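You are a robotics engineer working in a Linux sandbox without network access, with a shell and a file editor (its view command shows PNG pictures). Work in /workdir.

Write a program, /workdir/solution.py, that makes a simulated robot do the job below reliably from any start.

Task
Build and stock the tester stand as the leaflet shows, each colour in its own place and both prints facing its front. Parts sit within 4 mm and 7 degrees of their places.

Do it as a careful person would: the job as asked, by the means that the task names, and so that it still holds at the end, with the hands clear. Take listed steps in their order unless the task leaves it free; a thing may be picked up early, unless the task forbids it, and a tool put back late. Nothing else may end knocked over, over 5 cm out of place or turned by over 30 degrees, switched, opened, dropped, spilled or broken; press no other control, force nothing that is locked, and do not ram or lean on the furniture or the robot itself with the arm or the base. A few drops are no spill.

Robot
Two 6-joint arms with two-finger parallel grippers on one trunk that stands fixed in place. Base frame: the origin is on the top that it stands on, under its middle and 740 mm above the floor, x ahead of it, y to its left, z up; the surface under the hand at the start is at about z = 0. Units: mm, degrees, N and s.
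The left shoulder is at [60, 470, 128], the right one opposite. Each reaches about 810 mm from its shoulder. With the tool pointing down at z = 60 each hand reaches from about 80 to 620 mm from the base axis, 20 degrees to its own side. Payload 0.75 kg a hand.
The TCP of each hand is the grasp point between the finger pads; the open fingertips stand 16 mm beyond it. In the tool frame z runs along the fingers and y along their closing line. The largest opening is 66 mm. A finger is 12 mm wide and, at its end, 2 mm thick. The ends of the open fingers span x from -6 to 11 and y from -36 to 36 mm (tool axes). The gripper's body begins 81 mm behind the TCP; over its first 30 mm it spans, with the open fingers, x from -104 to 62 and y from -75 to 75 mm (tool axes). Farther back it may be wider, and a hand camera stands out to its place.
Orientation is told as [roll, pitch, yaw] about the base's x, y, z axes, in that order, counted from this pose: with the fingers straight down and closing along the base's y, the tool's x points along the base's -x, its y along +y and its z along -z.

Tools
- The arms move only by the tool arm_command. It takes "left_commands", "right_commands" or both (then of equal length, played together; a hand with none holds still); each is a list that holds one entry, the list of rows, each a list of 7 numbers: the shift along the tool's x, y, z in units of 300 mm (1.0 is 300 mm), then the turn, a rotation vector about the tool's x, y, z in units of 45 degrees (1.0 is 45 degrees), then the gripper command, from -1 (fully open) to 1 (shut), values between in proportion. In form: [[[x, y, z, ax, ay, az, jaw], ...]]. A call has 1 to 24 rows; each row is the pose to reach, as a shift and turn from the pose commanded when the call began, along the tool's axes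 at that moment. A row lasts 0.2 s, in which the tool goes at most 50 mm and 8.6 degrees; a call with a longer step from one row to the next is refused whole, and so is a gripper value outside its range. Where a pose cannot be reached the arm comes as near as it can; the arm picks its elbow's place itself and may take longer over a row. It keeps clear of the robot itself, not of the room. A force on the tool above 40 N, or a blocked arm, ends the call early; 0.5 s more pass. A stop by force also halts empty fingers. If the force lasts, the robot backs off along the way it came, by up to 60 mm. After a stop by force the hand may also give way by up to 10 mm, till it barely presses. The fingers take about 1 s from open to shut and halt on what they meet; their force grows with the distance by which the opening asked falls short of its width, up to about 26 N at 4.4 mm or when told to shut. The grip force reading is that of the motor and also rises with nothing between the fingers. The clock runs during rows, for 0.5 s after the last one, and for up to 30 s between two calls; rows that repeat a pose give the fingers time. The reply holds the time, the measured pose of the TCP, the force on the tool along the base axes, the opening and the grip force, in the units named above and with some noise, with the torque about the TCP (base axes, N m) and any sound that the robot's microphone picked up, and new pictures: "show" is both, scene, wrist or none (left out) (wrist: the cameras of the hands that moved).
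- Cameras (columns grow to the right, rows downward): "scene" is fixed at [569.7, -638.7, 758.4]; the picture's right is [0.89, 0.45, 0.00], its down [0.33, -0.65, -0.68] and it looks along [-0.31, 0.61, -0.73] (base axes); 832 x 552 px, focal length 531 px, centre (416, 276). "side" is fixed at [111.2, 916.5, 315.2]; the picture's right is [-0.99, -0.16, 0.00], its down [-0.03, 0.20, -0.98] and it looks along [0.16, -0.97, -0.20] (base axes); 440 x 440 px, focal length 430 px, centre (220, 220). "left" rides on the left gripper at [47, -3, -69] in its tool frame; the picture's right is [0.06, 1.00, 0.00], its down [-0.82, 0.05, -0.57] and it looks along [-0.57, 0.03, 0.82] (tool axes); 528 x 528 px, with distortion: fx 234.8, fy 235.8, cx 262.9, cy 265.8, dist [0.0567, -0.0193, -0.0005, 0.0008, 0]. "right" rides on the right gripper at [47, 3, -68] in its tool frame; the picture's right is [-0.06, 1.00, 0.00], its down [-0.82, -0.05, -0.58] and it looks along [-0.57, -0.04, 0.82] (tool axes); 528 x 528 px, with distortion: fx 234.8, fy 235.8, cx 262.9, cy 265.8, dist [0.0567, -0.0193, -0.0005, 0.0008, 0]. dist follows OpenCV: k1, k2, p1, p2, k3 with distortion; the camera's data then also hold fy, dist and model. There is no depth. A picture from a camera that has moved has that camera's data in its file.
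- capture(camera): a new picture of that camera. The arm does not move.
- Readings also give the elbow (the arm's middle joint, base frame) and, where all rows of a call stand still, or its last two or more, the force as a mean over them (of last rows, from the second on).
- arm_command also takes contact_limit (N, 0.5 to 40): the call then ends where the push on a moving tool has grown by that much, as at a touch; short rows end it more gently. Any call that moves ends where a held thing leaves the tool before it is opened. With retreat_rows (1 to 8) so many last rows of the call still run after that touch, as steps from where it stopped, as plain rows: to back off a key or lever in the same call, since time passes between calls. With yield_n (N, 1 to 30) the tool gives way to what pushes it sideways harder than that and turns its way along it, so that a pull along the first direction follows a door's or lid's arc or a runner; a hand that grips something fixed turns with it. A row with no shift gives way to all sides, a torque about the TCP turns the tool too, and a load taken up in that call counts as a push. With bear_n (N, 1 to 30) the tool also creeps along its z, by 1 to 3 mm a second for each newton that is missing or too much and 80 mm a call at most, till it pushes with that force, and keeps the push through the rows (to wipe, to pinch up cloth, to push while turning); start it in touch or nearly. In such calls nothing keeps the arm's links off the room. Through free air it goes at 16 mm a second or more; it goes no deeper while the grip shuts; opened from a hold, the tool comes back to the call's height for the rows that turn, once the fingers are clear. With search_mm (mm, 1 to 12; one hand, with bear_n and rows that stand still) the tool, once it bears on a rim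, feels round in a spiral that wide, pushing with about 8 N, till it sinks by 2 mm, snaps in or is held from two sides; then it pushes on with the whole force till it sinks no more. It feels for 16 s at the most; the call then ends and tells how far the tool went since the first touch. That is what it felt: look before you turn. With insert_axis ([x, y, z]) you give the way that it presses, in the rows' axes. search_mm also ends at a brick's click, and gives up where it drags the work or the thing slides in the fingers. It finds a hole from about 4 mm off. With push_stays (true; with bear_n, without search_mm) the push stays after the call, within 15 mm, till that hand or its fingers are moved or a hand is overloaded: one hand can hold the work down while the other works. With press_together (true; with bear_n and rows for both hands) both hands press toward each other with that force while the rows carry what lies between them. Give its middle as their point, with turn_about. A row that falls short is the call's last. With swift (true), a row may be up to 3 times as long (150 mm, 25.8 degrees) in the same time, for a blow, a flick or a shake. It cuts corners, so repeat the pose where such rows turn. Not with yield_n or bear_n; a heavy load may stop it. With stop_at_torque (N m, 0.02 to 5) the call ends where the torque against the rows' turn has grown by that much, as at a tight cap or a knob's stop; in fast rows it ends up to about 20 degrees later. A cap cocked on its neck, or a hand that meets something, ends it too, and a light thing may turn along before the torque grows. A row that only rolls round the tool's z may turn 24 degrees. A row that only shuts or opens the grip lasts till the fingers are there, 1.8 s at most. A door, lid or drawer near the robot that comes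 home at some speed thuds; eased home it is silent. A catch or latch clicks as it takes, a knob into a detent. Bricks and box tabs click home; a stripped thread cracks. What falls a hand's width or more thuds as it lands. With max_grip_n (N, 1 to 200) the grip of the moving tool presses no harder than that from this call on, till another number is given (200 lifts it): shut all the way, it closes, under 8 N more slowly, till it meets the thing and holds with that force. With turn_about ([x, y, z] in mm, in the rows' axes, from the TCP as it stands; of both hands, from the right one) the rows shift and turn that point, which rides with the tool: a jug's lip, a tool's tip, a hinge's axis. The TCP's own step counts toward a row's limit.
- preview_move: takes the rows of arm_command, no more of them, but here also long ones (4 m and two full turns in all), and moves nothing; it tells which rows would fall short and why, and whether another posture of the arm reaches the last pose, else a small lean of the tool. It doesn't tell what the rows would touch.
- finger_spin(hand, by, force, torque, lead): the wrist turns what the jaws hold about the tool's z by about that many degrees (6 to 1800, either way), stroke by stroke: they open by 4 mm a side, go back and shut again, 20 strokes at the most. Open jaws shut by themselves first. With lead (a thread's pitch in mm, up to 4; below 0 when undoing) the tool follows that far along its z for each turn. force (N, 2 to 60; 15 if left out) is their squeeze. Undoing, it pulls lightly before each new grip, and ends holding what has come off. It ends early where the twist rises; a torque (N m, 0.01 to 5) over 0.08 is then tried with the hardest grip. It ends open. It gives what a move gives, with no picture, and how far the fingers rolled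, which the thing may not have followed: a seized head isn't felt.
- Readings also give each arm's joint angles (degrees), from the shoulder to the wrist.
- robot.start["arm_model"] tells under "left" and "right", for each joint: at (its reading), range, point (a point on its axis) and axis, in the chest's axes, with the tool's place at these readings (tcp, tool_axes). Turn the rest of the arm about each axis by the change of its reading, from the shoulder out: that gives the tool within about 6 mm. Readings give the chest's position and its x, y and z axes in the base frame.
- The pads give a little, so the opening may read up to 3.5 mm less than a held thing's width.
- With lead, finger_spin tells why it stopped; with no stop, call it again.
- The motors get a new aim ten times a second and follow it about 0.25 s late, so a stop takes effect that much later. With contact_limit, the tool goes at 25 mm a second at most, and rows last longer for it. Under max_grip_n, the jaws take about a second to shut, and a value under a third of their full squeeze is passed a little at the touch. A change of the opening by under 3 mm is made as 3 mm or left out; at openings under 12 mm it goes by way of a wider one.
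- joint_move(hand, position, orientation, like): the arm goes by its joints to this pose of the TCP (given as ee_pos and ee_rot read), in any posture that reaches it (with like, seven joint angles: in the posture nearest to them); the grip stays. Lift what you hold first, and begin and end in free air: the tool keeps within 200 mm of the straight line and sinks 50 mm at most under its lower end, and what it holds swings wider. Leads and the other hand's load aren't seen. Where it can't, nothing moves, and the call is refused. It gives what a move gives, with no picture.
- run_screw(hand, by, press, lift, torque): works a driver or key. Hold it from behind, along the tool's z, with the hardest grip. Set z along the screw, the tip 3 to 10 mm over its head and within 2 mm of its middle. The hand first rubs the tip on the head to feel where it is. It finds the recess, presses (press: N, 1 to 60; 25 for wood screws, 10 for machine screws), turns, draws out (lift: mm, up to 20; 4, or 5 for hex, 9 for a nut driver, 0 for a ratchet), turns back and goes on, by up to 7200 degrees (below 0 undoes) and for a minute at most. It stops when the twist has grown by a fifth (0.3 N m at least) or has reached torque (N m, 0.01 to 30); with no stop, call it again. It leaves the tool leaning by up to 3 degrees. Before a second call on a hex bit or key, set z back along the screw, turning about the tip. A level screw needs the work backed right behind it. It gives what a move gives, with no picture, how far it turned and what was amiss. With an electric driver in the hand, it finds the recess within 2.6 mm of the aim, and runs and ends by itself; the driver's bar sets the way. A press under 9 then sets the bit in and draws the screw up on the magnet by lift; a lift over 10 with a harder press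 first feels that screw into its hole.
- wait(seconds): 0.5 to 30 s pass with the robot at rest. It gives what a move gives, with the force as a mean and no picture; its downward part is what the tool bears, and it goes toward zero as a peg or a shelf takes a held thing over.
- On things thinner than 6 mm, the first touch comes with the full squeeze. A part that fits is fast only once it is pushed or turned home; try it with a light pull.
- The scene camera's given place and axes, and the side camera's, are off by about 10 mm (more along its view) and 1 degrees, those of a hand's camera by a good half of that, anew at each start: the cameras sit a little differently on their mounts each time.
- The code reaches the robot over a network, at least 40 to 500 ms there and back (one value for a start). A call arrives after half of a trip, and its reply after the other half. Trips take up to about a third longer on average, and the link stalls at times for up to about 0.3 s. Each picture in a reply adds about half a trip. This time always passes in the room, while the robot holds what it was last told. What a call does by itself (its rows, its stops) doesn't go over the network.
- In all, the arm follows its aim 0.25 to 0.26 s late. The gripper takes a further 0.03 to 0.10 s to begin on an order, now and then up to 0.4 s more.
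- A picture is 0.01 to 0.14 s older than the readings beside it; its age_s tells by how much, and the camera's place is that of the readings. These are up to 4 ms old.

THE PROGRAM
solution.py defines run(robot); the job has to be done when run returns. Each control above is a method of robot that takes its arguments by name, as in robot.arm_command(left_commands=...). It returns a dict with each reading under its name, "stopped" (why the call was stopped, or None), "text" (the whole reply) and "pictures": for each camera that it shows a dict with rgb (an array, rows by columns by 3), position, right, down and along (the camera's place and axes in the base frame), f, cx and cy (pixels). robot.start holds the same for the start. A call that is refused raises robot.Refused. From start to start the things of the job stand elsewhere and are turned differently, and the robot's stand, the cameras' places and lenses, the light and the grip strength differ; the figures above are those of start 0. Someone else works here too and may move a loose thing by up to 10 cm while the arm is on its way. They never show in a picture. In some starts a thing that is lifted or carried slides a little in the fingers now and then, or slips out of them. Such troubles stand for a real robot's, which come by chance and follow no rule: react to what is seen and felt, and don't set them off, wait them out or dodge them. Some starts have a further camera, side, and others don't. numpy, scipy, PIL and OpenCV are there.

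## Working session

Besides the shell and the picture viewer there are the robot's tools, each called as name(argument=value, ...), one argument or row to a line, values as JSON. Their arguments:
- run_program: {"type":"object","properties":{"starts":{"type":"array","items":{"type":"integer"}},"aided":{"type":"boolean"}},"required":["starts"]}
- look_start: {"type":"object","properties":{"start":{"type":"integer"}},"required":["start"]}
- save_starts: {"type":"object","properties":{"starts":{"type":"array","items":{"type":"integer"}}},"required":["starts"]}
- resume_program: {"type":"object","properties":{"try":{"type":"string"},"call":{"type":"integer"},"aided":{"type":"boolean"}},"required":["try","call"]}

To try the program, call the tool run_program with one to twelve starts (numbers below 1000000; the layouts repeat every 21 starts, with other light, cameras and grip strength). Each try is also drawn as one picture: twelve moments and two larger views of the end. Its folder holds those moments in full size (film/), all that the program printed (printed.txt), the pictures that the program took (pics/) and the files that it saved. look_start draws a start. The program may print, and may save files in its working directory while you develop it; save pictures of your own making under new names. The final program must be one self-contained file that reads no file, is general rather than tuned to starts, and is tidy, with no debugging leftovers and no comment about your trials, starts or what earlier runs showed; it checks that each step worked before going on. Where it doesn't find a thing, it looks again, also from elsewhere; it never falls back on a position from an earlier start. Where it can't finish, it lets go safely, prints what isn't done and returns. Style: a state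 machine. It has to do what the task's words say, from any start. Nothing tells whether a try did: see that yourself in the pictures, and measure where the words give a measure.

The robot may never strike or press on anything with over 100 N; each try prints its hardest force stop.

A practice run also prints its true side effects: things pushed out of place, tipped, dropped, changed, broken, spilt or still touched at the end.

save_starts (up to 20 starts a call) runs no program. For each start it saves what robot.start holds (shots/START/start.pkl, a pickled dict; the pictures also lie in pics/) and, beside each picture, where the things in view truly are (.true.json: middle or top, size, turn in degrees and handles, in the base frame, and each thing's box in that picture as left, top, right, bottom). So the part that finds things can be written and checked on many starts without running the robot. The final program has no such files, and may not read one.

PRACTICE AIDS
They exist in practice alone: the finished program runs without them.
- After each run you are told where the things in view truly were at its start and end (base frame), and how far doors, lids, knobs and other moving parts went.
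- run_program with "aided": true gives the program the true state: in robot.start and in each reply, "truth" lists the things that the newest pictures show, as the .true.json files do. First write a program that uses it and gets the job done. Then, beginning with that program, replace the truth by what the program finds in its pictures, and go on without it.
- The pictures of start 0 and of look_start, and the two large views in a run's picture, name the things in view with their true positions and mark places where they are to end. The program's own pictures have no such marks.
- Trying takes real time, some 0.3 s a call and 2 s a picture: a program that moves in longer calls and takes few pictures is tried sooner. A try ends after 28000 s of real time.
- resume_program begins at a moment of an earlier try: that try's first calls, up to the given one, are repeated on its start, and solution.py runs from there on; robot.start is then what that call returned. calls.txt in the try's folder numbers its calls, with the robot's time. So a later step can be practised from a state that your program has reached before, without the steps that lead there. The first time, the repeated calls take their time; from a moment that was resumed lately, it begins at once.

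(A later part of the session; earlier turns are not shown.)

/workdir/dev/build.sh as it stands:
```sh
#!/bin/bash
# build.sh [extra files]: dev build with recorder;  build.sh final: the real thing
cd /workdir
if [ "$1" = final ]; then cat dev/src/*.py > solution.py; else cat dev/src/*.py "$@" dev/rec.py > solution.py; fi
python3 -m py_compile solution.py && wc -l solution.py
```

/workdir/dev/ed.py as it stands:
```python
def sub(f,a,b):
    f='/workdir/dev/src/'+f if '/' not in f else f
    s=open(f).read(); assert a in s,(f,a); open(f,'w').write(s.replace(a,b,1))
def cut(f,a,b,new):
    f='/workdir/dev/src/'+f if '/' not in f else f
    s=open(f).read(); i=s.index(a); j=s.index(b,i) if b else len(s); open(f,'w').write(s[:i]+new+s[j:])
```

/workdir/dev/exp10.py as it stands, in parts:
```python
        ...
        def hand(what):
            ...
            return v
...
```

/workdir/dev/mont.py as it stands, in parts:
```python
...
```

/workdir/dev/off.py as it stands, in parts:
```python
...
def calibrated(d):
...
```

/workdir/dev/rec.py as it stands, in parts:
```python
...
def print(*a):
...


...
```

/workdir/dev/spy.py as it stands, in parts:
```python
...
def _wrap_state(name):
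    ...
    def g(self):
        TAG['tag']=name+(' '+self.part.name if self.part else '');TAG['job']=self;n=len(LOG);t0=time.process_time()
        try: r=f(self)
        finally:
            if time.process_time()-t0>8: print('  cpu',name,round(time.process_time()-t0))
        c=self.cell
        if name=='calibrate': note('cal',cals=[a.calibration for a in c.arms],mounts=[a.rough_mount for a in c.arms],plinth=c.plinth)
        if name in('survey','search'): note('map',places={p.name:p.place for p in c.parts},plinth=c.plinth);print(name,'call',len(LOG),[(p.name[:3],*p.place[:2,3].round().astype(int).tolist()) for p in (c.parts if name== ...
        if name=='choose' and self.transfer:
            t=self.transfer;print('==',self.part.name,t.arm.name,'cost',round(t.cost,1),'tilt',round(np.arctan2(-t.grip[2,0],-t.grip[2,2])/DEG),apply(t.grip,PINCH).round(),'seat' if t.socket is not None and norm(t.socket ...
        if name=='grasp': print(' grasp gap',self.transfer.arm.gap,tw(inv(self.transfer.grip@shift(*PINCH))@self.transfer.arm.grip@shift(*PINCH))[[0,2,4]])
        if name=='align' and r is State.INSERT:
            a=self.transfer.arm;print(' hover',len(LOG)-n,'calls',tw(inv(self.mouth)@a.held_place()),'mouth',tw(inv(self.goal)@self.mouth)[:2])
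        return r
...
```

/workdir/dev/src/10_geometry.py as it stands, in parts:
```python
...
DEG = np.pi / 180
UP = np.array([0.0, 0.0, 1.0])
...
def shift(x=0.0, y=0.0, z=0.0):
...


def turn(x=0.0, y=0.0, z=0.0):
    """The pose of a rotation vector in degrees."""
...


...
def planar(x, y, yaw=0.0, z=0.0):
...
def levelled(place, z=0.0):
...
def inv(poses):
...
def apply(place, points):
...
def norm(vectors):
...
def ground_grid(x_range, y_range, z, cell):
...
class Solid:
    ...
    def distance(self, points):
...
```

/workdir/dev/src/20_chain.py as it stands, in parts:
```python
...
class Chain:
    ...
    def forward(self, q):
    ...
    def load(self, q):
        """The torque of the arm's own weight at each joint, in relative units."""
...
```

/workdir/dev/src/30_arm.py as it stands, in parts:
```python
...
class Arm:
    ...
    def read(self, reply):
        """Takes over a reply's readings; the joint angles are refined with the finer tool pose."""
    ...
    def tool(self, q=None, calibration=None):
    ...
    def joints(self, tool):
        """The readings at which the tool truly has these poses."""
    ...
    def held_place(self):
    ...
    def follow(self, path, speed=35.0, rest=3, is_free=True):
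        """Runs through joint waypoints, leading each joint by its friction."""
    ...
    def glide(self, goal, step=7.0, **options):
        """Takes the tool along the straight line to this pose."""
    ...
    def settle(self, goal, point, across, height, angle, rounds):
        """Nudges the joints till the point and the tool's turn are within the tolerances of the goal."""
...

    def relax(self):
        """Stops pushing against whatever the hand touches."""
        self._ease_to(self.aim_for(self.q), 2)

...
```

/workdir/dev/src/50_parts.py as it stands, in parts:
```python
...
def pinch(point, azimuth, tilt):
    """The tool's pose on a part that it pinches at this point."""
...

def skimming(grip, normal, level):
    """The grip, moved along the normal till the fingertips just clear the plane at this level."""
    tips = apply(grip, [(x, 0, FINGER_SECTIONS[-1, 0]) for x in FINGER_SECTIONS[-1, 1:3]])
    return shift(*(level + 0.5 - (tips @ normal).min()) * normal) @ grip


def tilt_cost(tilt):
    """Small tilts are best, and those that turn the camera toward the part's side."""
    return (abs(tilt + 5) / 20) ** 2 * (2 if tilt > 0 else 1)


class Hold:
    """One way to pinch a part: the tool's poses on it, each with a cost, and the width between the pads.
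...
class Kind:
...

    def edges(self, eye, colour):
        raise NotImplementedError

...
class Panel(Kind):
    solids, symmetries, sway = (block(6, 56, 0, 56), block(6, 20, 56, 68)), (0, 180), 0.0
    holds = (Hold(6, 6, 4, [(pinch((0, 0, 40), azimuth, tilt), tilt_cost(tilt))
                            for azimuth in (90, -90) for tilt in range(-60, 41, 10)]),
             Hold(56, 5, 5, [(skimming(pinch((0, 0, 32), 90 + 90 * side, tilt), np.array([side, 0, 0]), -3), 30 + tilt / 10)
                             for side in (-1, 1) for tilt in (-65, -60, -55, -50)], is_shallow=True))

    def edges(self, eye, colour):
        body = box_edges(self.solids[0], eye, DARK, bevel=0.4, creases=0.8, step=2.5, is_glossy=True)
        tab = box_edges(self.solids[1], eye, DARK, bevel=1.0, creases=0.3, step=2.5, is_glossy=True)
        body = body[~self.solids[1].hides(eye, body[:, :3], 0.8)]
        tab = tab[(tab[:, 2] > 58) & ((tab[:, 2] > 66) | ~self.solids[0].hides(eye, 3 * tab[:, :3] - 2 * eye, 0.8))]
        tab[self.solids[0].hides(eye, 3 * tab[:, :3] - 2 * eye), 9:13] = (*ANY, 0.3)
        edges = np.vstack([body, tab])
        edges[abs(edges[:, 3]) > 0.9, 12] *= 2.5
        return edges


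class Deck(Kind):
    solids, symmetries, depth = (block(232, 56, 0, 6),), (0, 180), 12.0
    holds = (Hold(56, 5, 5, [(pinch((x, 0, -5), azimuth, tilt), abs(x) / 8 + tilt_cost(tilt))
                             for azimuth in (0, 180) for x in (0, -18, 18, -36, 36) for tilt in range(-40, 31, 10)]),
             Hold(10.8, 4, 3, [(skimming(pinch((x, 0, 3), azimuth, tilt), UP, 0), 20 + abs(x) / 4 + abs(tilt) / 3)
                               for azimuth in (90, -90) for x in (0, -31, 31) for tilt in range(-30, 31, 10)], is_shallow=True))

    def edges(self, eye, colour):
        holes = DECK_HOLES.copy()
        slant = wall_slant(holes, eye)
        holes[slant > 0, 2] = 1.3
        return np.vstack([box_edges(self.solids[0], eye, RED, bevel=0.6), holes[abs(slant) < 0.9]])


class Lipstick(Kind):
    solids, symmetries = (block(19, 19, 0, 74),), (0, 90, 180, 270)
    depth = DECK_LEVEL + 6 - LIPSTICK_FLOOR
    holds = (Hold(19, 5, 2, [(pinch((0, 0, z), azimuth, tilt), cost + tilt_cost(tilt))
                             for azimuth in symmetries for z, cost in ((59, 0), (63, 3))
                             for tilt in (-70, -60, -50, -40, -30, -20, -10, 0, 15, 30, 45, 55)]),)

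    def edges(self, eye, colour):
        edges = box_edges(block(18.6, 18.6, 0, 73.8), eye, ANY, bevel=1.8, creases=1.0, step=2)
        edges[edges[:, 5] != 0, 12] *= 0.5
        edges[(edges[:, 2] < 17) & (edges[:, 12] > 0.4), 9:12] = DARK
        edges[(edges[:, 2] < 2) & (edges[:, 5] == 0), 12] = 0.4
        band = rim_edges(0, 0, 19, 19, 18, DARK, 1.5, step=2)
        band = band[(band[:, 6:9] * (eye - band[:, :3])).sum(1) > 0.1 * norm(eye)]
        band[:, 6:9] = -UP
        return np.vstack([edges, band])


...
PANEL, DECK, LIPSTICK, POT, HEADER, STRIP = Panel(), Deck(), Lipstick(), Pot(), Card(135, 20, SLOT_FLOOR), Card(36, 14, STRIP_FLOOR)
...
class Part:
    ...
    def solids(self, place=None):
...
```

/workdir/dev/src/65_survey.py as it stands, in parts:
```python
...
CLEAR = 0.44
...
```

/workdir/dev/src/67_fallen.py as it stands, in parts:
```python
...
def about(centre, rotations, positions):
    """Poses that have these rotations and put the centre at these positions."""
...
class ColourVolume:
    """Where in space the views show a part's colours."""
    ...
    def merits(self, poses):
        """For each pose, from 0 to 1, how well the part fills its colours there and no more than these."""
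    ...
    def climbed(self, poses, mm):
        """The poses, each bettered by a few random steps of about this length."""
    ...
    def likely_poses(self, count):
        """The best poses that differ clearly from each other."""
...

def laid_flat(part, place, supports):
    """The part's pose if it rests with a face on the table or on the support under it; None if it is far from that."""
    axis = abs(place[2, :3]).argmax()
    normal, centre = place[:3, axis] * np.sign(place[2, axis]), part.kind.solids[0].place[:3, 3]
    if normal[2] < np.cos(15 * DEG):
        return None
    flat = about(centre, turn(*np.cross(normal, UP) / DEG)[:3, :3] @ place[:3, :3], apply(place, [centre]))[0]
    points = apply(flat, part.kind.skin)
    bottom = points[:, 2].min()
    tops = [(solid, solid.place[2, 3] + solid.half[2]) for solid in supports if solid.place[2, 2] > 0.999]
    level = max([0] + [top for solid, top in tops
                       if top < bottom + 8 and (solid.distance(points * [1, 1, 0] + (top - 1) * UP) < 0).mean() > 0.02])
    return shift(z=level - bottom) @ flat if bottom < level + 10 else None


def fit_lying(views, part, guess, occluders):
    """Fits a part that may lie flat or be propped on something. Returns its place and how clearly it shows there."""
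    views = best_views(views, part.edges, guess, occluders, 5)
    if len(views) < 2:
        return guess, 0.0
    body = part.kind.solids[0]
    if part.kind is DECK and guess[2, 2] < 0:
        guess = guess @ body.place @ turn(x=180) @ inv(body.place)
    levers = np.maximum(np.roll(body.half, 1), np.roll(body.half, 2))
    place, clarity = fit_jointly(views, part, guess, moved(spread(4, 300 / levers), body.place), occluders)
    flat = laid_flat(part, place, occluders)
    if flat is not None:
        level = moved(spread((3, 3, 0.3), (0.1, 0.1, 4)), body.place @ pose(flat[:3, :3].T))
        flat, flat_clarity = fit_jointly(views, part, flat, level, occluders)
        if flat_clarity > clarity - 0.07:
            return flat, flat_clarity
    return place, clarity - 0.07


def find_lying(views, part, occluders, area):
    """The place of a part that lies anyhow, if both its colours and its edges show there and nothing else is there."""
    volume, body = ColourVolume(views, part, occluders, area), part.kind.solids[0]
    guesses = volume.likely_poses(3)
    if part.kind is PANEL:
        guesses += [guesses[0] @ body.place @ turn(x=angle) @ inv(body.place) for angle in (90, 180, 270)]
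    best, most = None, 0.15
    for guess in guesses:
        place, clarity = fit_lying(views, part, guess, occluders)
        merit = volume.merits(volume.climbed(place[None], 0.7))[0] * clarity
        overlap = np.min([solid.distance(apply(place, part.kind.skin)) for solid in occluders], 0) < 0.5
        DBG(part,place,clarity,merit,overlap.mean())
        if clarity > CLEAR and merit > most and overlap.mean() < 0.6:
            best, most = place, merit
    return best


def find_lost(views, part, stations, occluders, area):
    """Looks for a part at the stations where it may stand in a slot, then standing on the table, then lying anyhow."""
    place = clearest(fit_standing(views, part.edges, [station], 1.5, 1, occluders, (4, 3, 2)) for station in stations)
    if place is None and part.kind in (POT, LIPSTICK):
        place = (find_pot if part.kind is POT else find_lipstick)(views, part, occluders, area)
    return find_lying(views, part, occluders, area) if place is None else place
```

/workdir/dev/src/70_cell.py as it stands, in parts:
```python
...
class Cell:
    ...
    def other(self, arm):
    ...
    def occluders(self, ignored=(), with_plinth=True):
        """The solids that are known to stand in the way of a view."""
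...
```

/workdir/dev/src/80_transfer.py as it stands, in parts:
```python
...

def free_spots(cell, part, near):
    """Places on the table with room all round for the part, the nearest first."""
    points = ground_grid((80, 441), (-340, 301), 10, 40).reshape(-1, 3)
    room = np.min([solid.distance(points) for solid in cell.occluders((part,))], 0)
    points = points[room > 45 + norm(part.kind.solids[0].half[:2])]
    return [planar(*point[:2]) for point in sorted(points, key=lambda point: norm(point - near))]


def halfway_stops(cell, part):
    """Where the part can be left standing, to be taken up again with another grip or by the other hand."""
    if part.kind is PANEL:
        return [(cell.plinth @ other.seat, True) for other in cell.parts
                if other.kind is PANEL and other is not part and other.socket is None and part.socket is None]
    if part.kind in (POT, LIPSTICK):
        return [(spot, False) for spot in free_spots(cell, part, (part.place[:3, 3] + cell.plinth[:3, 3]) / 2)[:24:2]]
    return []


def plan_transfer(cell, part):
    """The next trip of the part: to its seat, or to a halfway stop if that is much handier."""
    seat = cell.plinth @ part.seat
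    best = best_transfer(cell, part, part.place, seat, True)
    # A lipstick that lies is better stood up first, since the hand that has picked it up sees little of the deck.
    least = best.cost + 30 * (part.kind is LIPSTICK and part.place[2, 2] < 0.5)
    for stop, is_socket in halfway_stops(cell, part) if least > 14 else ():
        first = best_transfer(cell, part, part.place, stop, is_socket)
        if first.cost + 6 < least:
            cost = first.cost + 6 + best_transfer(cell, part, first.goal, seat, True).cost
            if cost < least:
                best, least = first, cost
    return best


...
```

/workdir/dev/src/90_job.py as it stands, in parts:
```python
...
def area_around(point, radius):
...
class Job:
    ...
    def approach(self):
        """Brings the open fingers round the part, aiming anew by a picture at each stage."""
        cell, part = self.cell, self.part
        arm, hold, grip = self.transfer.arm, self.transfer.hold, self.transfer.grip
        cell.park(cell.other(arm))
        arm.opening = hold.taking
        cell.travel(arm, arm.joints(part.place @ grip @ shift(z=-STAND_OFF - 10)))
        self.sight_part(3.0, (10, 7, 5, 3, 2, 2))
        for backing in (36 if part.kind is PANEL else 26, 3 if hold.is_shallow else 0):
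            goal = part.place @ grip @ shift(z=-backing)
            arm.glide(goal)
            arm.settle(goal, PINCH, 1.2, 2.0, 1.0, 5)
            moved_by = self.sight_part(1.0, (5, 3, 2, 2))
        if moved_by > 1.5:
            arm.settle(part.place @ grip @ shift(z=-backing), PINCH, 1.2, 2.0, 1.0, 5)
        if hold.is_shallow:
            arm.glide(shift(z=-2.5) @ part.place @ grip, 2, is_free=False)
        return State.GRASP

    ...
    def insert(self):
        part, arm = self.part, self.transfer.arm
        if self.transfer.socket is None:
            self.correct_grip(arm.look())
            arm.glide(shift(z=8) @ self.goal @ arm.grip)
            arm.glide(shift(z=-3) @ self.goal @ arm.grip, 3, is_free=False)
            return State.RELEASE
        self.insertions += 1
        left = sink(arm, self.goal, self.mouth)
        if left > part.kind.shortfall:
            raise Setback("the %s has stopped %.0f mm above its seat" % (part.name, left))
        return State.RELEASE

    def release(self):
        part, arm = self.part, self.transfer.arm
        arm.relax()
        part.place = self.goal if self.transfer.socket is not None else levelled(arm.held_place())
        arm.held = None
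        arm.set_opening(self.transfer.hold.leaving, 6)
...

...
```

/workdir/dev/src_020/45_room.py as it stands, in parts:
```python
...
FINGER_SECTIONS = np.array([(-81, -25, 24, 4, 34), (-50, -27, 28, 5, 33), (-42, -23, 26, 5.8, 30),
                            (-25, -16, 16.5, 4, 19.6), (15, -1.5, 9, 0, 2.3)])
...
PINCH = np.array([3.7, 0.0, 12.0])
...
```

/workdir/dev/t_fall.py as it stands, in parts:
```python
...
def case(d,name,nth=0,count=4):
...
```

View /workdir/v/b.png

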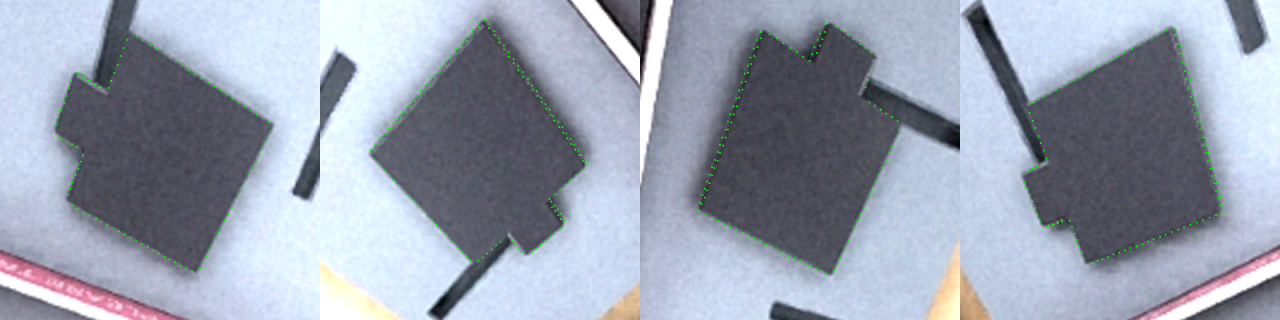

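```bash
cd /workdir && python3 - <<'E'
exec(open('/workdir/dev/ed.py').read())
f='67_fallen.py'
cut(f,'def find_lying','def find_lost','''def could_rest(part, place, solids):
    """Whether the part would have its lowest end on something broad there, and not be inside something else."""
    points = apply(place, part.kind.skin)
    lowest = points[points[:, 2] < points[:, 2].min() + 3]
    gaps = [lowest[:, 2].min()] + [solid.distance(lowest).min() for solid in solids if solid.half[:2].min() > 5]
    return min(gaps) < 7 and (np.min([solid.distance(points) for solid in solids], 0) < 1.5).mean() < 0.55


def find_lying(views, part, occluders, area):
    """The place of a part that lies anyhow, if both its colours and its edges show there."""
    volume, body = ColourVolume(views, part, occluders, area), part.kind.solids[0]
    guesses = [guess for guess in volume.likely_poses(8) if could_rest(part, shift(z=-3) @ guess, occluders)
               or could_rest(part, shift(z=4) @ guess, occluders)][:3]
    if part.kind is PANEL and guesses:
        guesses += [guesses[0] @ body.place @ turn(x=angle) @ inv(body.place) for angle in (90, 180, 270)]
    best, most = None, 0.15
    for guess in guesses:
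        place, clarity = fit_lying(views, part, guess, occluders)
        merit = volume.merits(volume.climbed(place[None], 0.7))[0] * clarity
        DBG(part,place,clarity,merit,could_rest(part, place, occluders))
        if clarity > CLEAR and merit > most and could_rest(part, place, occluders):
            best, most = place, merit
    return best


''')
E
cat >> dev/spy.py <<'E'
def DBG(part,f,cl,m,ov): print('    ?',part.solids(f)[0].place[:3,3].round(),f[2,:3],'cl %.2f merit %.2f'%(cl,m),ov)
E
python3 dev/t_fall.py | grep -v "ov 0.00"; dev/build.sh dev/spy.py dev/drop.py
```

```text
second side panel [([181.0, 286.0, 19.0], 71.0, 90), ([177.0, 81.0, 40.0], 167.0, 0)]
     [182.6 286.   19.3] [-1. -0. -0.] cl 0.68 col 0.48 merit 0.33 ov 1.00
     [261.9 309.4  43.4] [-0. -1.  0.] cl 0.46 col 0.53 merit 0.25 ov 1.00
     [261.8 313.   49.7] [-0. -0.  1.] cl 0.37 col 0.53 merit 0.20 ov 1.00
     [189.6 290.   19.1] [-1.  0.  0.] cl 0.42 col 0.47 merit 0.20 ov 1.00
     [194.6 286.2  19.3] [-1.  0.  0.] cl 0.53 col 0.45 merit 0.24 ov 1.00
  time 4.1
second side panel [([181.0, 286.0, 19.0], 71.0, 90), ([177.0, 81.0, 40.0], 167.0, 0)]
     [271.9 267.4  45.3] [ 0.3   0.95 -0.01] cl 0.31 col 0.68 merit 0.21 ov 1.00
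     [269.8 256.9  38. ] [0.3  0.03 0.95] cl 0.30 col 0.44 merit 0.13 ov 1.00
     [269.3 292.3  38.4] [ 0.31  0.91 -0.27] cl 0.32 col 0.62 merit 0.20 ov 1.00
     [270.  261.5  39.5] [ 0.3  -0.   -0.95] cl 0.33 col 0.62 merit 0.20 ov 1.00
     [270.9 249.1  44.6] [ 0.32 -0.92  0.23] cl 0.31 col 0.63 merit 0.19 ov 1.00
     [273.7 261.5  50.7] [ 0.3  -0.    0.95] cl 0.29 col 0.66 merit 0.19 ov 1.00
  time 3.2
second side panel [([301.0, 283.0, 19.0], -112.0, 90), ([339.0, -48.0, 40.0], 86.0, 0)]
     [289.3 283.1  18.8] [1. 0. 0.] cl 0.67 col 0.81 merit 0.54 ov 1.00
     [289.3 283.1  18.8] [-1. -0.  0.] cl 0.67 col 0.81 merit 0.54 ov 1.00
     [287.4 289.5  18.8] [-1.  0.  0.] cl 0.44 col 0.71 merit 0.31 ov 1.00
     [295.9 288.3  18.8] [ 1.  0. -0.] cl 0.56 col 0.71 merit 0.39 ov 1.00
     [290.7 295.   18.8] [ 1. -0. -0.] cl 0.53 col 0.68 merit 0.36 ov 1.00
     [284.  289.8  18.8] [ 1. -0.  0.] cl 0.50 col 0.70 merit 0.35 ov 1.00
  time 4.4
second side panel [([301.0, 283.0, 19.0], -112.0, 90), ([339.0, -48.0, 40.0], 86.0, 0)]
     [354.1 328.7  50.1] [-0. -0. -1.] cl 0.52 col 0.78 merit 0.40 ov 1.00
  time 3.0
first side panel [([266.0, 290.0, 38.0], -90.0, 0), ([315.0, 75.0, 25.0], -2.0, 90)]
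     [315.8  74.7  24.6] [ 1.  0. -0.] cl 0.69 col 0.71 merit 0.49 ov 1.00
     [304.1  71.7  24.7] [ 1. -0.  0.] cl 0.64 col 0.70 merit 0.44 ov 1.00
     [304.1  71.7  24.7] [-1.  0.  0.] cl 0.64 col 0.68 merit 0.44 ov 1.00
     [308.5  79.   24.7] [ 1. -0.  0.] cl 0.57 col 0.64 merit 0.36 ov 1.00
     [304.1  71.7  24.7] [ 1. -0.  0.] cl 0.64 col 0.70 merit 0.44 ov 1.00
     [311.5  67.4  24.6] [ 1.  0. -0.] cl 0.66 col 0.65 merit 0.43 ov 1.00
  time 4.4
first side panel [([266.0, 290.0, 38.0], -90.0, 0), ([315.0, 75.0, 25.0], -2.0, 90)]
     [269.5 293.9  42.1] [ 0.02  0.01 -1.  ] cl 0.40 col 0.65 merit 0.26 ov 1.00
     [270.9 298.3  49.7] [-0.  0. -1.] cl 0.39 col 0.66 merit 0.26 ov 1.00
     [274.7 292.4  44.3] [-0. -1. -0.] cl 0.36 col 0.33 merit 0.12 ov 1.00
     [261.4 293.7  47.4] [0.02 1.   0.01] cl 0.39 col 0.50 merit 0.19 ov 1.00
  time 4.4
first side panel [([216.0, 340.0, 38.0], -90.0, 0), ([244.0, 172.0, 11.0], 90.0, 103)]
     [244.2 167.7   8.3] [ 0.98 -0.08 -0.17] cl 0.56 col 0.71 merit 0.40 ov 1.00
     [240.8 167.1   3. ] [-1. -0. -0.] cl 0.26 col 0.70 merit 0.18 ov 1.00
     [248.1 166.4   3.1] [ 1. -0.  0.] cl 0.28 col 0.72 merit 0.20 ov 1.00
     [247.  175.5   9.7] [ 0.99 -0.14  0.08] cl 0.46 col 0.62 merit 0.28 ov 1.00
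     [239.  178.3  10.5] [0.98 0.08 0.15] cl 0.48 col 0.55 merit 0.27 ov 1.00
     [236.2 170.4   8.4] [ 0.99  0.13 -0.1 ] cl 0.38 col 0.58 merit 0.22 ov 1.00
  time 4.6
lipstick deck [([449.0, -193.0, 17.0], -96.0, 0)]
     [ 446.9 -191.4   17.3] [-0.  0.  1.] cl 0.72 col 0.69 merit 0.50 ov 1.00
     [ 446.9 -191.4   17.3] [ 0. -0.  1.] cl 0.72 col 0.70 merit 0.50 ov 1.00
     [ 448.6 -175.2   17.5] [ 0. -0.  1.] cl 0.51 col 0.59 merit 0.30 ov 1.00
  time 1.8
2452 solution.py
```

run_program(
  starts=[43,44,45,46],
  aided=true,
)

```text
start 43: the program ran to its end; ended at 492 s after 214 calls; force stops 8, the hardest at 49 N; side effects: none; picture: runs/022_start43/film.png
truly, at the start (base frame, mm): tester plinth middle [275.0, 40.0, 11.0], turned -13.0 degrees; side panel middle [166.0, 340.0, 38.0], turned -90.0 degrees; side panel middle [166.0, 260.0, 38.0], turned -90.0 degrees; header card middle [331.0, 300.0, 72.0], turned -90.0 degrees; front strip middle [256.0, 300.0, 22.0], turned -90.0 degrees; lipstick deck middle [361.0, -197.0, 17.0], turned -89.0 degrees; beige lipstick middle [188.0, -279.0, 37.0], turned 98.0 degrees; pink lipstick middle [278.0, -224.0, 37.0], turned -51.0 degrees; orange lipstick middle [227.0, -307.0, 37.0], turned 58.0 degrees; red lipstick middle [103.0, 58.0, 37.0], turned 70.0 degrees; purple lipstick middle [71.0, -131.0, 37.0], turned -102.0 degrees; brown lipstick middle [162.0, -88.0, 37.0], turned 88.0 degrees; green balm pot middle [454.0, -348.0, 14.0], turned 123.0 degrees; yellow balm pot middle [141.0, -186.0, 14.0], turned -1.0 degrees; blue balm pot middle [309.0, -386.0, 14.0], turned -37.0 degrees; leaflet middle [538.0, -24.0, 133.0], turned -89.0 degrees
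truly, at the end (base frame, mm): tester plinth middle [274.0, 41.0, 11.0], turned -13.0 degrees; side panel middle [214.0, 290.0, 19.0], turned 13.0 degrees; side panel middle [177.0, 81.0, 40.0], turned 167.0 degrees; header card middle [331.0, 300.0, 72.0], turned -90.0 degrees; front strip middle [256.0, 300.0, 22.0], turned -90.0 degrees; lipstick deck middle [361.0, -197.0, 17.0], turned -89.0 degrees; beige lipstick middle [188.0, -279.0, 37.0], turned 98.0 degrees; pink lipstick middle [278.0, -224.0, 37.0], turned -51.0 degrees; orange lipstick middle [227.0, -307.0, 37.0], turned 58.0 degrees; red lipstick middle [103.0, 58.0, 37.0], turned 70.0 degrees; purple lipstick middle [71.0, -131.0, 37.0], turned -102.0 degrees; brown lipstick middle [162.0, -88.0, 37.0], turned 88.0 degrees; green balm pot middle [454.0, -348.0, 14.0], turned 123.0 degrees; yellow balm pot middle [141.0, -186.0, 14.0], turned -1.0 degrees; blue balm pot middle [309.0, -386.0, 14.0], turned -37.0 degrees; round overcap middle [268.0, 582.0, 15.0], turned -90.0 degrees
calls 215 pictures 80 cpu 75 t 492.1

start 44: the program ran to its end; ended at 734 s after 257 calls; force stops 0; side effects: none; picture: runs/022_start44/film.png
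truly, at the start (base frame, mm): tester plinth middle [329.0, 58.0, 11.0], turned -94.0 degrees; side panel middle [266.0, 340.0, 38.0], turned -90.0 degrees; side panel middle [266.0, 260.0, 38.0], turned -90.0 degrees; header card middle [431.0, 300.0, 72.0], turned -90.0 degrees; front strip middle [356.0, 300.0, 22.0], turned -90.0 degrees; lipstick deck middle [438.0, -210.0, 17.0], turned -91.0 degrees; beige lipstick middle [442.0, 26.0, 37.0], turned -160.0 degrees; pink lipstick middle [143.0, 142.0, 37.0], turned 25.0 degrees; orange lipstick middle [215.0, 165.0, 37.0], turned 22.0 degrees; red lipstick middle [477.0, 148.0, 37.0], turned 103.0 degrees; purple lipstick middle [286.0, -135.0, 37.0], turned 88.0 degrees; brown lipstick middle [159.0, 40.0, 37.0], turned -118.0 degrees; green balm pot middle [304.0, -327.0, 14.0], turned -167.0 degrees; yellow balm pot middle [515.0, -366.0, 14.0], turned 15.0 degrees; blue balm pot middle [292.0, -396.0, 14.0], turned -65.0 degrees; wooden rest middle [438.0, -210.0, 7.0], turned -91.0 degrees
truly, at the end (base frame, mm): tester plinth middle [329.0, 57.0, 11.0], turned -94.0 degrees; side panel middle [287.0, 296.0, 19.0], turned -56.0 degrees; side panel middle [340.0, -48.0, 40.0], turned 86.0 degrees; header card middle [431.0, 300.0, 72.0], turned -90.0 degrees; front strip middle [356.0, 300.0, 22.0], turned -90.0 degrees; lipstick deck middle [438.0, -210.0, 17.0], turned -91.0 degrees; beige lipstick middle [442.0, 26.0, 37.0], turned -160.0 degrees; pink lipstick middle [143.0, 142.0, 37.0], turned 25.0 degrees; orange lipstick middle [215.0, 165.0, 37.0], turned 22.0 degrees; red lipstick middle [477.0, 148.0, 37.0], turned 103.0 degrees; purple lipstick middle [286.0, -135.0, 37.0], turned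 88.0 degrees; brown lipstick middle [159.0, 40.0, 37.0], turned -118.0 degrees; green balm pot middle [304.0, -327.0, 14.0], turned -167.0 degrees; yellow balm pot middle [515.0, -366.0, 14.0], turned 15.0 degrees; blue balm pot middle [292.0, -396.0, 14.0], turned -65.0 degrees; round overcap middle [256.0, 577.0, 15.0], turned -90.0 degrees
calls 258 pictures 98 cpu 123 t 733.7

start 45: the program ran to its end; ended at 1070 s after 307 calls; force stops 0; side effects: none; picture: runs/022_start45/film.png
truly, at the start (base frame, mm): tester plinth middle [360.0, -1.0, 11.0], turned -19.0 degrees; side panel middle [266.0, 290.0, 38.0], turned -90.0 degrees; side panel middle [266.0, 210.0, 38.0], turned -90.0 degrees; header card middle [431.0, 250.0, 72.0], turned -90.0 degrees; front strip middle [356.0, 250.0, 22.0], turned -90.0 degrees; lipstick deck middle [454.0, -267.0, 17.0], turned -85.0 degrees; beige lipstick middle [345.0, -189.0, 37.0], turned -158.0 degrees; pink lipstick middle [298.0, -274.0, 37.0], turned -11.0 degrees; orange lipstick middle [238.0, -468.0, 37.0], turned -129.0 degrees; red lipstick middle [174.0, 37.0, 37.0], turned -169.0 degrees; purple lipstick middle [294.0, -156.0, 37.0], turned 98.0 degrees; brown lipstick middle [119.0, -155.0, 37.0], turned -173.0 degrees; green balm pot middle [550.0, -425.0, 14.0], turned -110.0 degrees; yellow balm pot middle [288.0, -220.0, 14.0], turned 116.0 degrees; blue balm pot middle [241.0, -317.0, 14.0], turned -65.0 degrees; wooden rest middle [454.0, -267.0, 7.0], turned -85.0 degrees
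truly, at the end (base frame, mm): tester plinth middle [360.0, -1.0, 11.0], turned -19.0 degrees; side panel middle [266.0, 290.0, 38.0], turned -90.0 degrees; side panel middle [357.0, 118.0, 11.0], turned 90.0 degrees; header card middle [431.0, 250.0, 72.0], turned -90.0 degrees; front strip middle [356.0, 250.0, 22.0], turned -90.0 degrees; lipstick deck middle [454.0, -267.0, 17.0], turned -85.0 degrees; beige lipstick middle [345.0, -189.0, 37.0], turned -158.0 degrees; pink lipstick middle [298.0, -274.0, 37.0], turned -11.0 degrees; orange lipstick middle [238.0, -468.0, 37.0], turned -129.0 degrees; red lipstick middle [174.0, 37.0, 37.0], turned -169.0 degrees; purple lipstick middle [294.0, -156.0, 37.0], turned 98.0 degrees; brown lipstick middle [119.0, -155.0, 37.0], turned -173.0 degrees; green balm pot middle [550.0, -425.0, 14.0], turned -110.0 degrees; yellow balm pot middle [288.0, -220.0, 14.0], turned 116.0 degrees; blue balm pot middle [241.0, -317.0, 14.0], turned -65.0 degrees; round overcap middle [312.0, 531.0, 15.0], turned -90.0 degrees
calls 308 pictures 124 cpu 177 t 1069.9

start 46: the program ran to its end; ended at 550 s after 173 calls; force stops 0; side effects: none; picture: runs/022_start46/film.png
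truly, at the start (base frame, mm): tester plinth middle [161.0, 20.0, 11.0], turned 82.0 degrees; side panel middle [216.0, 340.0, 38.0], turned -90.0 degrees; side panel middle [216.0, 260.0, 38.0], turned -90.0 degrees; header card middle [381.0, 300.0, 72.0], turned -90.0 degrees; front strip middle [306.0, 300.0, 22.0], turned -90.0 degrees; lipstick deck middle [375.0, -210.0, 17.0], turned -88.0 degrees; beige lipstick middle [488.0, -399.0, 37.0], turned 58.0 degrees; pink lipstick middle [160.0, -195.0, 37.0], turned -90.0 degrees; orange lipstick middle [299.0, 32.0, 37.0], turned 29.0 degrees; red lipstick middle [178.0, -241.0, 37.0], turned -101.0 degrees; purple lipstick middle [159.0, -337.0, 37.0], turned 145.0 degrees; brown lipstick middle [300.0, -149.0, 37.0], turned 28.0 degrees; green balm pot middle [58.0, -190.0, 14.0], turned 25.0 degrees; yellow balm pot middle [317.0, -405.0, 14.0], turned -136.0 degrees; blue balm pot middle [280.0, -258.0, 14.0], turned 106.0 degrees; leaflet middle [574.0, 24.0, 133.0], turned -87.0 degrees
truly, at the end (base frame, mm): tester plinth middle [161.0, 20.0, 11.0], turned 82.0 degrees; side panel middle [216.0, 340.0, 38.0], turned -90.0 degrees; side panel middle [246.0, 162.0, 10.0], turned 91.0 degrees; header card middle [381.0, 300.0, 72.0], turned -90.0 degrees; front strip middle [306.0, 300.0, 22.0], turned -90.0 degrees; lipstick deck middle [375.0, -210.0, 17.0], turned -88.0 degrees; beige lipstick middle [488.0, -399.0, 37.0], turned 58.0 degrees; pink lipstick middle [160.0, -195.0, 37.0], turned -90.0 degrees; orange lipstick middle [299.0, 32.0, 37.0], turned 29.0 degrees; red lipstick middle [178.0, -241.0, 37.0], turned -101.0 degrees; purple lipstick middle [159.0, -337.0, 37.0], turned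 145.0 degrees; brown lipstick middle [300.0, -149.0, 37.0], turned 28.0 degrees; green balm pot middle [58.0, -190.0, 14.0], turned 25.0 degrees; yellow balm pot middle [317.0, -405.0, 14.0], turned -136.0 degrees; blue balm pot middle [280.0, -258.0, 14.0], turned 106.0 degrees; round overcap middle [262.0, 581.0, 15.0], turned -90.0 degrees
calls 174 pictures 74 cpu 127 t 550.0
```

```bash
cd /workdir && for s in 43 44 45 46; do echo "--- $s"; grep -v "^    ?" runs/022_start$s/out.txt | grep -A12 "staged" | cut -c1-190 | head -13; done; python3 - <<'E'
import pickle
log=pickle.load(open('/workdir/runs/022_start43/log.pkl','rb'))
for i,o in enumerate(log):
    if o.get('stopped'): print(i,o['tag'],o['left_ee_pos'],o['left_ee_rot'],o['left_contact_force'],o['left_joint angles'])
E
```

```text
--- 43
carry: staged drop of the second side panel
 lost 4 None [([213.0, 288.0, 19.0], 90), ([177.0, 81.0, 40.0], 0)]
 lost 4 (array([218.9, 286. ,  18.3]), array([ 0.99,  0.1 , -0.04])) [([213.0, 288.0, 19.0], 90), ([177.0, 81.0, 40.0], 0)]
 lost 4 (array([219.7, 287.2,  19.1]), array([-1., -0., -0.])) [([213.0, 288.0, 19.0], 90), ([177.0, 81.0, 40.0], 0)]
  cpu search 14
search call 133 [('sec', 248, 286)]
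== second side panel left cost 36.2 tilt 50 [-3.  0. 32.] seat call 133
 pre [ 0.15 -0.79  0.12 -0.01] 0.45 107
 pre [-0.02 -0.07 -0.25  0.  ] 0.46 107
 pre [ 0.3   0.06 -0.29 -0.06] 0.47 95
approach: the left arm was stopped: stopped in row 4 (left hand): the force on the tool passed its limit at 47 N (the readings are from after the stop); the commanded pose is now the measure
== second side panel left cost 36.2 tilt 50 [-3.  0. 32.] seat call 145
 pre [-0.25  0.07  0.52  0.  ] 0.49 107
--- 44
carry: staged drop of the second side panel
 lost 4 (array([262.3, 299.6,  19.1]), array([1., 0., 0.])) [([274.0, 293.0, 19.0], 90), ([340.0, -48.0, 40.0], 0)]
search call 123 [('sec', 262, 328)]
choose: no grip takes the second side panel to its seat
 lost 4 (array([262.3, 299.5,  19.2]), array([1., 0., 0.])) [([274.0, 293.0, 19.0], 90), ([340.0, -48.0, 40.0], 0)]
search call 132 [('sec', 262, 327)]
choose: no grip takes the second side panel to its seat
 lost 4 (array([262.1, 283.8,  19.1]), array([-1., -0.,  0.])) [([274.0, 293.0, 19.0], 90), ([340.0, -48.0, 40.0], 0)]
search call 140 [('sec', 262, 256)]
choose: no grip takes the second side panel to its seat
 lost 4 None [([274.0, 293.0, 19.0], 90), ([340.0, -48.0, 40.0], 0)]
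 lost 4 None [([274.0, 293.0, 19.0], 90), ([340.0, -48.0, 40.0], 0)]
 lost 4 None [([274.0, 293.0, 19.0], 90), ([340.0, -48.0, 40.0], 0)]
--- 45
carry: staged drop of the first side panel
 lost 4 (array([352.8, 119.3,  10.7]), array([ 0.98, -0.18, -0.11])) [([266.0, 290.0, 38.0], 0), ([357.0, 118.0, 11.0], 95)]
search call 93 [('fir', 327, 130)]
choose: no grip takes the first side panel to its seat
 lost 4 (array([352.7, 119.4,   3.7]), array([ 1., -0., -0.])) [([266.0, 290.0, 38.0], 0), ([357.0, 118.0, 11.0], 95)]
search call 103 [('fir', 327, 131)]
choose: no grip takes the first side panel to its seat
 lost 4 (array([352.8, 119.5,  10.5]), array([ 0.98, -0.16, -0.11])) [([266.0, 290.0, 38.0], 0), ([357.0, 118.0, 11.0], 95)]
search call 113 [('fir', 327, 131)]
choose: no grip takes the first side panel to its seat
 lost 4 None [([266.0, 290.0, 38.0], 0), ([357.0, 118.0, 11.0], 95)]
 lost 4 None [([266.0, 290.0, 38.0], 0), ([357.0, 118.0, 11.0], 95)]
 lost 4 None [([266.0, 290.0, 38.0], 0), ([357.0, 118.0, 11.0], 95)]
--- 46
carry: staged drop of the first side panel
 lost 4 (array([242.2, 162.7,   8.6]), array([-0.99,  0.09, -0.13])) [([216.0, 340.0, 38.0], 0), ([246.0, 162.0, 10.0], 101)]
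 lost 4 (array([242.8, 162.5,  10.6]), array([ 0.97, -0.1 , -0.2 ])) [([216.0, 340.0, 38.0], 0), ([246.0, 162.0, 10.0], 101)]
  cpu search 12
search call 103 [('fir', 228, 186)]
choose: no grip takes the first side panel to its seat
 lost 4 (array([242.7, 162.5,  10.3]), array([ 0.97, -0.1 , -0.2 ])) [([216.0, 340.0, 38.0], 0), ([246.0, 162.0, 10.0], 101)]
search call 112 [('fir', 228, 186)]
choose: no grip takes the first side panel to its seat
 lost 4 (array([242.4, 162.3,   3.2]), array([ 1., -0., -0.])) [([216.0, 340.0, 38.0], 0), ([246.0, 162.0, 10.0], 101)]
search call 121 [('fir', 227, 186)]
choose: no grip takes the first side panel to its seat
 lost 4 (array([242.9, 162.5,  10.9]), array([ 0.98, -0.1 , -0.2 ])) [([216.0, 340.0, 38.0], 0), ([246.0, 162.0, 10.0], 101)]
142 approach second side panel [201.4, 290.8, 29.4] [-3.6, 40.1, 171.0] [0.4, 0.5, 2.9] [85.9, -9.5, 0.0, 156.7, -61.9, 46.6, -52.0]
152 approach second side panel [201.3, 290.6, 29.4] [-3.5, 39.7, 170.9] [0.1, 1.2, 1.4] [85.6, -9.8, 0.0, 156.6, -61.4, 46.3, -52.9]
163 approach second side panel [201.7, 290.0, 29.5] [-3.2, 40.1, 171.0] [-0.8, 1.8, 3.1] [85.7, -9.6, 0.0, 156.7, -62.3, 46.3, -51.9]
173 grasp second side panel [202.9, 291.3, 29.4] [-3.4, 40.2, 171.4] [2.0, -0.2, 1.4] [85.4, -9.6, 0.0, 156.7, -62.2, 46.4, -51.9]
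183 approach second side panel [202.8, 292.1, 29.3] [-3.5, 40.0, 171.6] [-1.8, 1.4, 2.6] [85.3, -9.6, 0.0, 156.6, -61.7, 46.5, -52.2]
192 approach second side panel [202.2, 291.9, 29.5] [-3.4, 40.0, 171.6] [-0.8, 1.6, 3.0] [85.5, -9.7, 0.0, 156.7, -61.7, 46.5, -52.2]
202 approach second side panel [203.8, 292.5, 29.3] [-3.5, 40.2, 171.8] [-2.7, 1.4, 3.3] [85.1, -9.5, 0.0, 156.7, -62.0, 46.6, -51.9]
212 approach second side panel [203.7, 292.6, 29.4] [-3.5, 40.0, 171.8] [-1.4, 1.4, 3.9] [85.0, -9.6, 0.0, 156.7, -61.8, 46.5, -52.2]
```

```bash
cd /workdir && python3 - <<'E'
exec(open('/workdir/dev/off.py').read())
log,arms,pl,notes=calibrated('runs/022_start43');a=arms[0]
for i in list(range(137,144))+list(range(170,175)):
    o=log[i];a.read(o);t=a.tool();r=np.array(o['args']['left_commands'][0])
    tips=apply(t,[(x,s*a.gap/2,15) for x in(-1.5,9) for s in(-1,1)])[:,2]
    print(i,o['tag'][:8],'tips z',tips.round(1),'F',o['left_contact_force'],'gap',a.gap,'rows',len(r),'last',(a.chain.forward(a.q)[:3,:3]@r[-1,:3]*300).round(1),(o['stopped'] or '')[:20])
E
```

```text
137 approach tips z [44.6 44.2 51.4 50.9] F [0.6, -3.6, -1.3] gap 65.8 rows 6 last [ 1.7 -0.1  1.8] 
138 approach tips z [44.8 44.3 51.5 51. ] F [-0.4, -2.8, -2.7] gap 65.8 rows 3 last [-0.  0. -0.] 
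139 approach tips z [19.2 19.  25.9 25.7] F [-0.6, -0.4, 1.8] gap 65.8 rows 8 last [ 18.8   0.1 -27.3] 
140 approach tips z [18.3 18.4 25.1 25.2] F [1.0, -1.5, 1.2] gap 65.8 rows 6 last [-0.9 -1.   0.4] 
141 approach tips z [18.3 18.4 25.  25.1] F [0.9, -0.6, 0.6] gap 65.8 rows 3 last [-0.  0. -0.] 
142 approach tips z [18.1 17.6 24.9 24.4] F [0.4, 0.5, 2.9] gap 66.0 rows 6 last [ 2.6 -1.5 -4.4] stopped in row 4 (le
143 recover  tips z [18.1 17.6 24.9 24.4] F [0.4, 0.6, 0.5] gap 65.8 rows 5 last [-0.  0.  0.] 
170 approach tips z [20.3 20.4 27.1 27.2] F [-0.4, -1.6, 1.5] gap 65.8 rows 8 last [ 20.6  -0.4 -25.3] 
171 approach tips z [20.2 20.3 27.  27.1] F [-1.4, -0.9, 2.4] gap 65.8 rows 3 last [-0.  0. -0.] 
172 approach tips z [17.8 18.  24.5 24.8] F [-17.6, 10.7, 28.7] gap 66.0 rows 7 last [ 2.2 -2.4 -4. ] 
173 grasp se tips z [18.1 17.8 25.  24.7] F [2.0, -0.2, 1.4] gap 62.7 rows 7 last [0. 0. 0.] stopped in row 1 (le
174 recover  tips z [18.2 17.7 25.  24.5] F [2.1, 0.2, 0.6] gap 65.8 rows 5 last [-0.  0. -0.] 
```

```bash
cd /workdir && python3 - <<'E'
exec(open('/workdir/dev/ed.py').read())
sub('30_arm.py','''    def relax(self):''','''    def touch_down(self, goal):
        """Lowers the tool by small steps to this pose and a little beyond, but only till it bears on something."""
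        unloaded = self.force[2]
        for height in np.arange(self.tool()[2, 3] - goal[2, 3] - 1, -4, -1.0):
            self.follow([self.joints(shift(z=height) @ goal)], rest=1, is_free=False)
            if self.force[2] - unloaded > 7:
                break
        self.relax()

    def relax(self):''')
f='50_parts.py'
cut(f,'''             Hold(56, 5, 5, [(skimming(pinch((0, 0, 32)''','''    def edges(self, eye, colour):
        body''','''             Hold(56, 5, 5, [(shift(z=28) @ turn(y=side) @ turn(z=spin) @ skimming(pinch((x, 0, 0), 0, tilt), -3),
                              30 + abs(x) / 4 + tilt_cost(tilt) / 4)
                             for side in (90, -90) for spin in (0, 90, 180, 270) for x in ((-19, 19) if spin % 180 else (0,))
                             for tilt in ((-20, 0, 20) if x else (-40, -33, -25, -10, 10, 25, 33, 40))], is_shallow=True))

''')
cut(f,'def skimming','def tilt_cost','''def skimming(grip, level):
    """The grip, raised or lowered till the fingertips just clear this level."""
    tips = apply(grip, [(x, 0, FINGER_SECTIONS[-1, 0]) for x in FINGER_SECTIONS[-1, 1:3]])
    return shift(z=level + 0.5 - tips[:, 2].min()) @ grip


''')
sub(f,'azimuth, tilt), UP, 0)','azimuth, tilt), 0)')
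sub(f,'for tilt in (-70, -60,','for tilt in (-80, -70, -60,')
f='67_fallen.py'
cut(f,'def laid_flat','''    tops = ''','''def flattened(part, place):
    """The part at this place, turned about its middle till its lowest face is level."""
    axis = abs(place[2, :3]).argmax()
    normal, centre = place[:3, axis] * np.sign(place[2, axis]), part.kind.solids[0].place[:3, 3]
    righting = Rotation.align_vectors([UP], [normal])[0].as_matrix()
    return about(centre, righting @ place[:3, :3], apply(place, [centre]))[0]


def laid_flat(part, place, supports):
    """The part's pose if it rests with a face on the table or on the support under it; None if it is far from that."""
    if abs(place[2, :3]).max() < np.cos(15 * DEG):
        return None
    flat = flattened(part, place)
    points = apply(flat, part.kind.skin)
    bottom = points[:, 2].min()
''')
sub(f,'''        if flat_clarity > clarity - 0.07:
            return flat, flat_clarity
    return place, clarity - 0.07''','''        if flat_clarity > clarity - 0.07:
            return flat, flat_clarity
    return place, clarity - 0.03''')
f='80_transfer.py'
cut(f,'def free_spots','def plan_transfer','''def free_spots(cell, part, near):
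    """Places on the table with room all round for the part, the nearest first."""
    points = ground_grid((80, 441), (-340, 301), 10, 40).reshape(-1, 3)
    room = np.min([solid.distance(points) for solid in cell.occluders((part,))], 0)
    points = points[room > 45 + norm(part.kind.solids[0].half[:2])]
    return [planar(*point[:2]) for point in sorted(points, key=lambda point: norm(point - near))]


def halfway_stops(cell, part):
    """Where the part can be left, to be taken up again with another grip or by the other hand."""
    spots = free_spots(cell, part, (part.place[:3, 3] + cell.plinth[:3, 3]) / 2)
    if part.kind in (POT, LIPSTICK):
        return [(spot, False) for spot in spots[:24:2]]
    if part.kind is not PANEL:
        return []
    stops = [(cell.plinth @ other.seat, True) for other in cell.parts
             if other.kind is PANEL and other is not part and other.socket is None and part.socket is None]
    if part.place[2, 2] < 0.8:
        flat = flattened(part, part.place)
        flat = shift(*3 * UP - part.solids(flat)[0].place[:3, 3]) @ flat
        stops += [(spot @ turn(z=yaw) @ flat, False) for spot in spots[:15:3] for yaw in range(0, 360, 45)]
    return stops


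''')
f='90_job.py'
sub(f,'''            arm.glide(shift(z=-2.5) @ part.place @ grip, 2, is_free=False)
''','''            arm.touch_down(part.place @ grip)
''')
sub(f,'3 if hold.is_shallow else 0','5 if hold.is_shallow else 0')
sub(f,'''            arm.glide(shift(z=8) @ self.goal @ arm.grip)
            arm.glide(shift(z=-3) @ self.goal @ arm.grip, 3, is_free=False)
''','''            hover = shift(z=6) @ self.goal @ arm.grip
            arm.glide(hover)
            arm.settle(hover, PINCH, 3.0, 2.0, 1.0, 3)
            arm.touch_down(self.goal @ arm.grip)
''')
sub(f,'''        part.place = self.goal if self.transfer.socket is not None else levelled(arm.held_place())
''','''        part.place = self.goal.copy()
        if self.transfer.socket is None:
            part.place[:2, 3] = arm.held_place()[:2, 3]
''')
sub('/workdir/dev/spy.py',"[(p.name[:3],*p.place[:2,3].round().astype(int).tolist()) for p in (c.parts if name=='survey' else [self.part]) if p.place is not None]","[(p.name[:3],*p.place[:2,3].round().astype(int).tolist()) for p in (c.parts if name=='survey' else []) if p.place is not None]")
E
cat > dev/t_plan2.py <<'E'
exec(open('/workdir/dev/t_fall.py').read().split("if __name__")[0])
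DBG=lambda *a:0
for d,n,o in [('022_start43','second side panel',(213,288,0)),('022_start44','second side panel',(274,293,0)),('022_start45','first side panel',(357,118,0)),('022_start46','first side panel',(246,162,0)),('021_start43','second side panel',(181,286,0)),('021_start44','second side panel',(301,283,0)),('021_start45','first side panel',(315,75,0)),('021_start46','first side panel',(244,172,0)),('020_start22','second side panel',(207,264,0))]:
    c,part,views,origin,tr=case(d,n,4 if d=='022_start43' else 0)
    part.place=find_lying(views,part,c.occluders((part,)),area_around(o,160))
    if part.place is None: print(d,'not found');continue
    t0=time.time();t=plan_transfer(c,part)
    print(d,part.place[2,:3],round(time.time()-t0,1),'cost',round(t.cost,1),t.arm and (t.arm.name,t.socket is not None,t.goal[:3,3],apply(t.grip,PINCH),(part.place@t.grip)[2,2]))
E
python3 dev/t_plan2.py
```

```text
022_start43 [-1. -0. -0.] 1.1 cost 43.9 ('left', True, array([381.33,  34.73,   6.  ]), array([-3.14,  0.  , 28.  ]), np.float64(-0.7659351161134614))
022_start44 [1. 0. 0.] 4.6 cost 44.1 ('left', False, array([148.  , 260.23,   3.  ]), array([ 1.37,  0.  , 28.  ]), np.float64(-0.9848971525565792))
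022_start45 [ 1. -0.  0.] 4.2 cost 48.7 ('left', False, array([ 54.32, 151.16,   3.  ]), array([ 0.5, 19. , 28. ]), np.float64(-0.9999999635875693))
022_start46 [ 0.99 -0.09 -0.13] 3.7 cost 39.7 ('left', False, array([103.68, 234.94,   3.  ]), array([ 2.46, -0.  , 28.  ]), np.float64(-0.9504716774022216))
021_start43 [-1. -0. -0.] 2.1 cost 43.6 ('left', False, array([420.43, 239.98,   3.  ]), array([-1.37,  0.  , 28.  ]), np.float64(-0.984968277781724))
021_start44 [-1. -0.  0.] 5.7 cost 44.7 ('left', False, array([142.09, 277.21,   3.  ]), array([-1.37,  0.  , 28.  ]), np.float64(-0.9848855648350916))
021_start45 [ 1. -0. -0.] 1.7 cost inf None
021_start46 [ 0.98 -0.08 -0.17] 3.4 cost 38.8 ('left', False, array([105.18, 232.25,   3.  ]), array([ 1.37,  0.  , 28.  ]), np.float64(-0.9969421409291298))
020_start22 [-1.  0. -0.] 1.2 cost 43.8 ('left', False, array([421.71, 238.8 ,   3.  ]), array([-1.37,  0.  , 28.  ]), np.float64(-0.9848320839959335))
```

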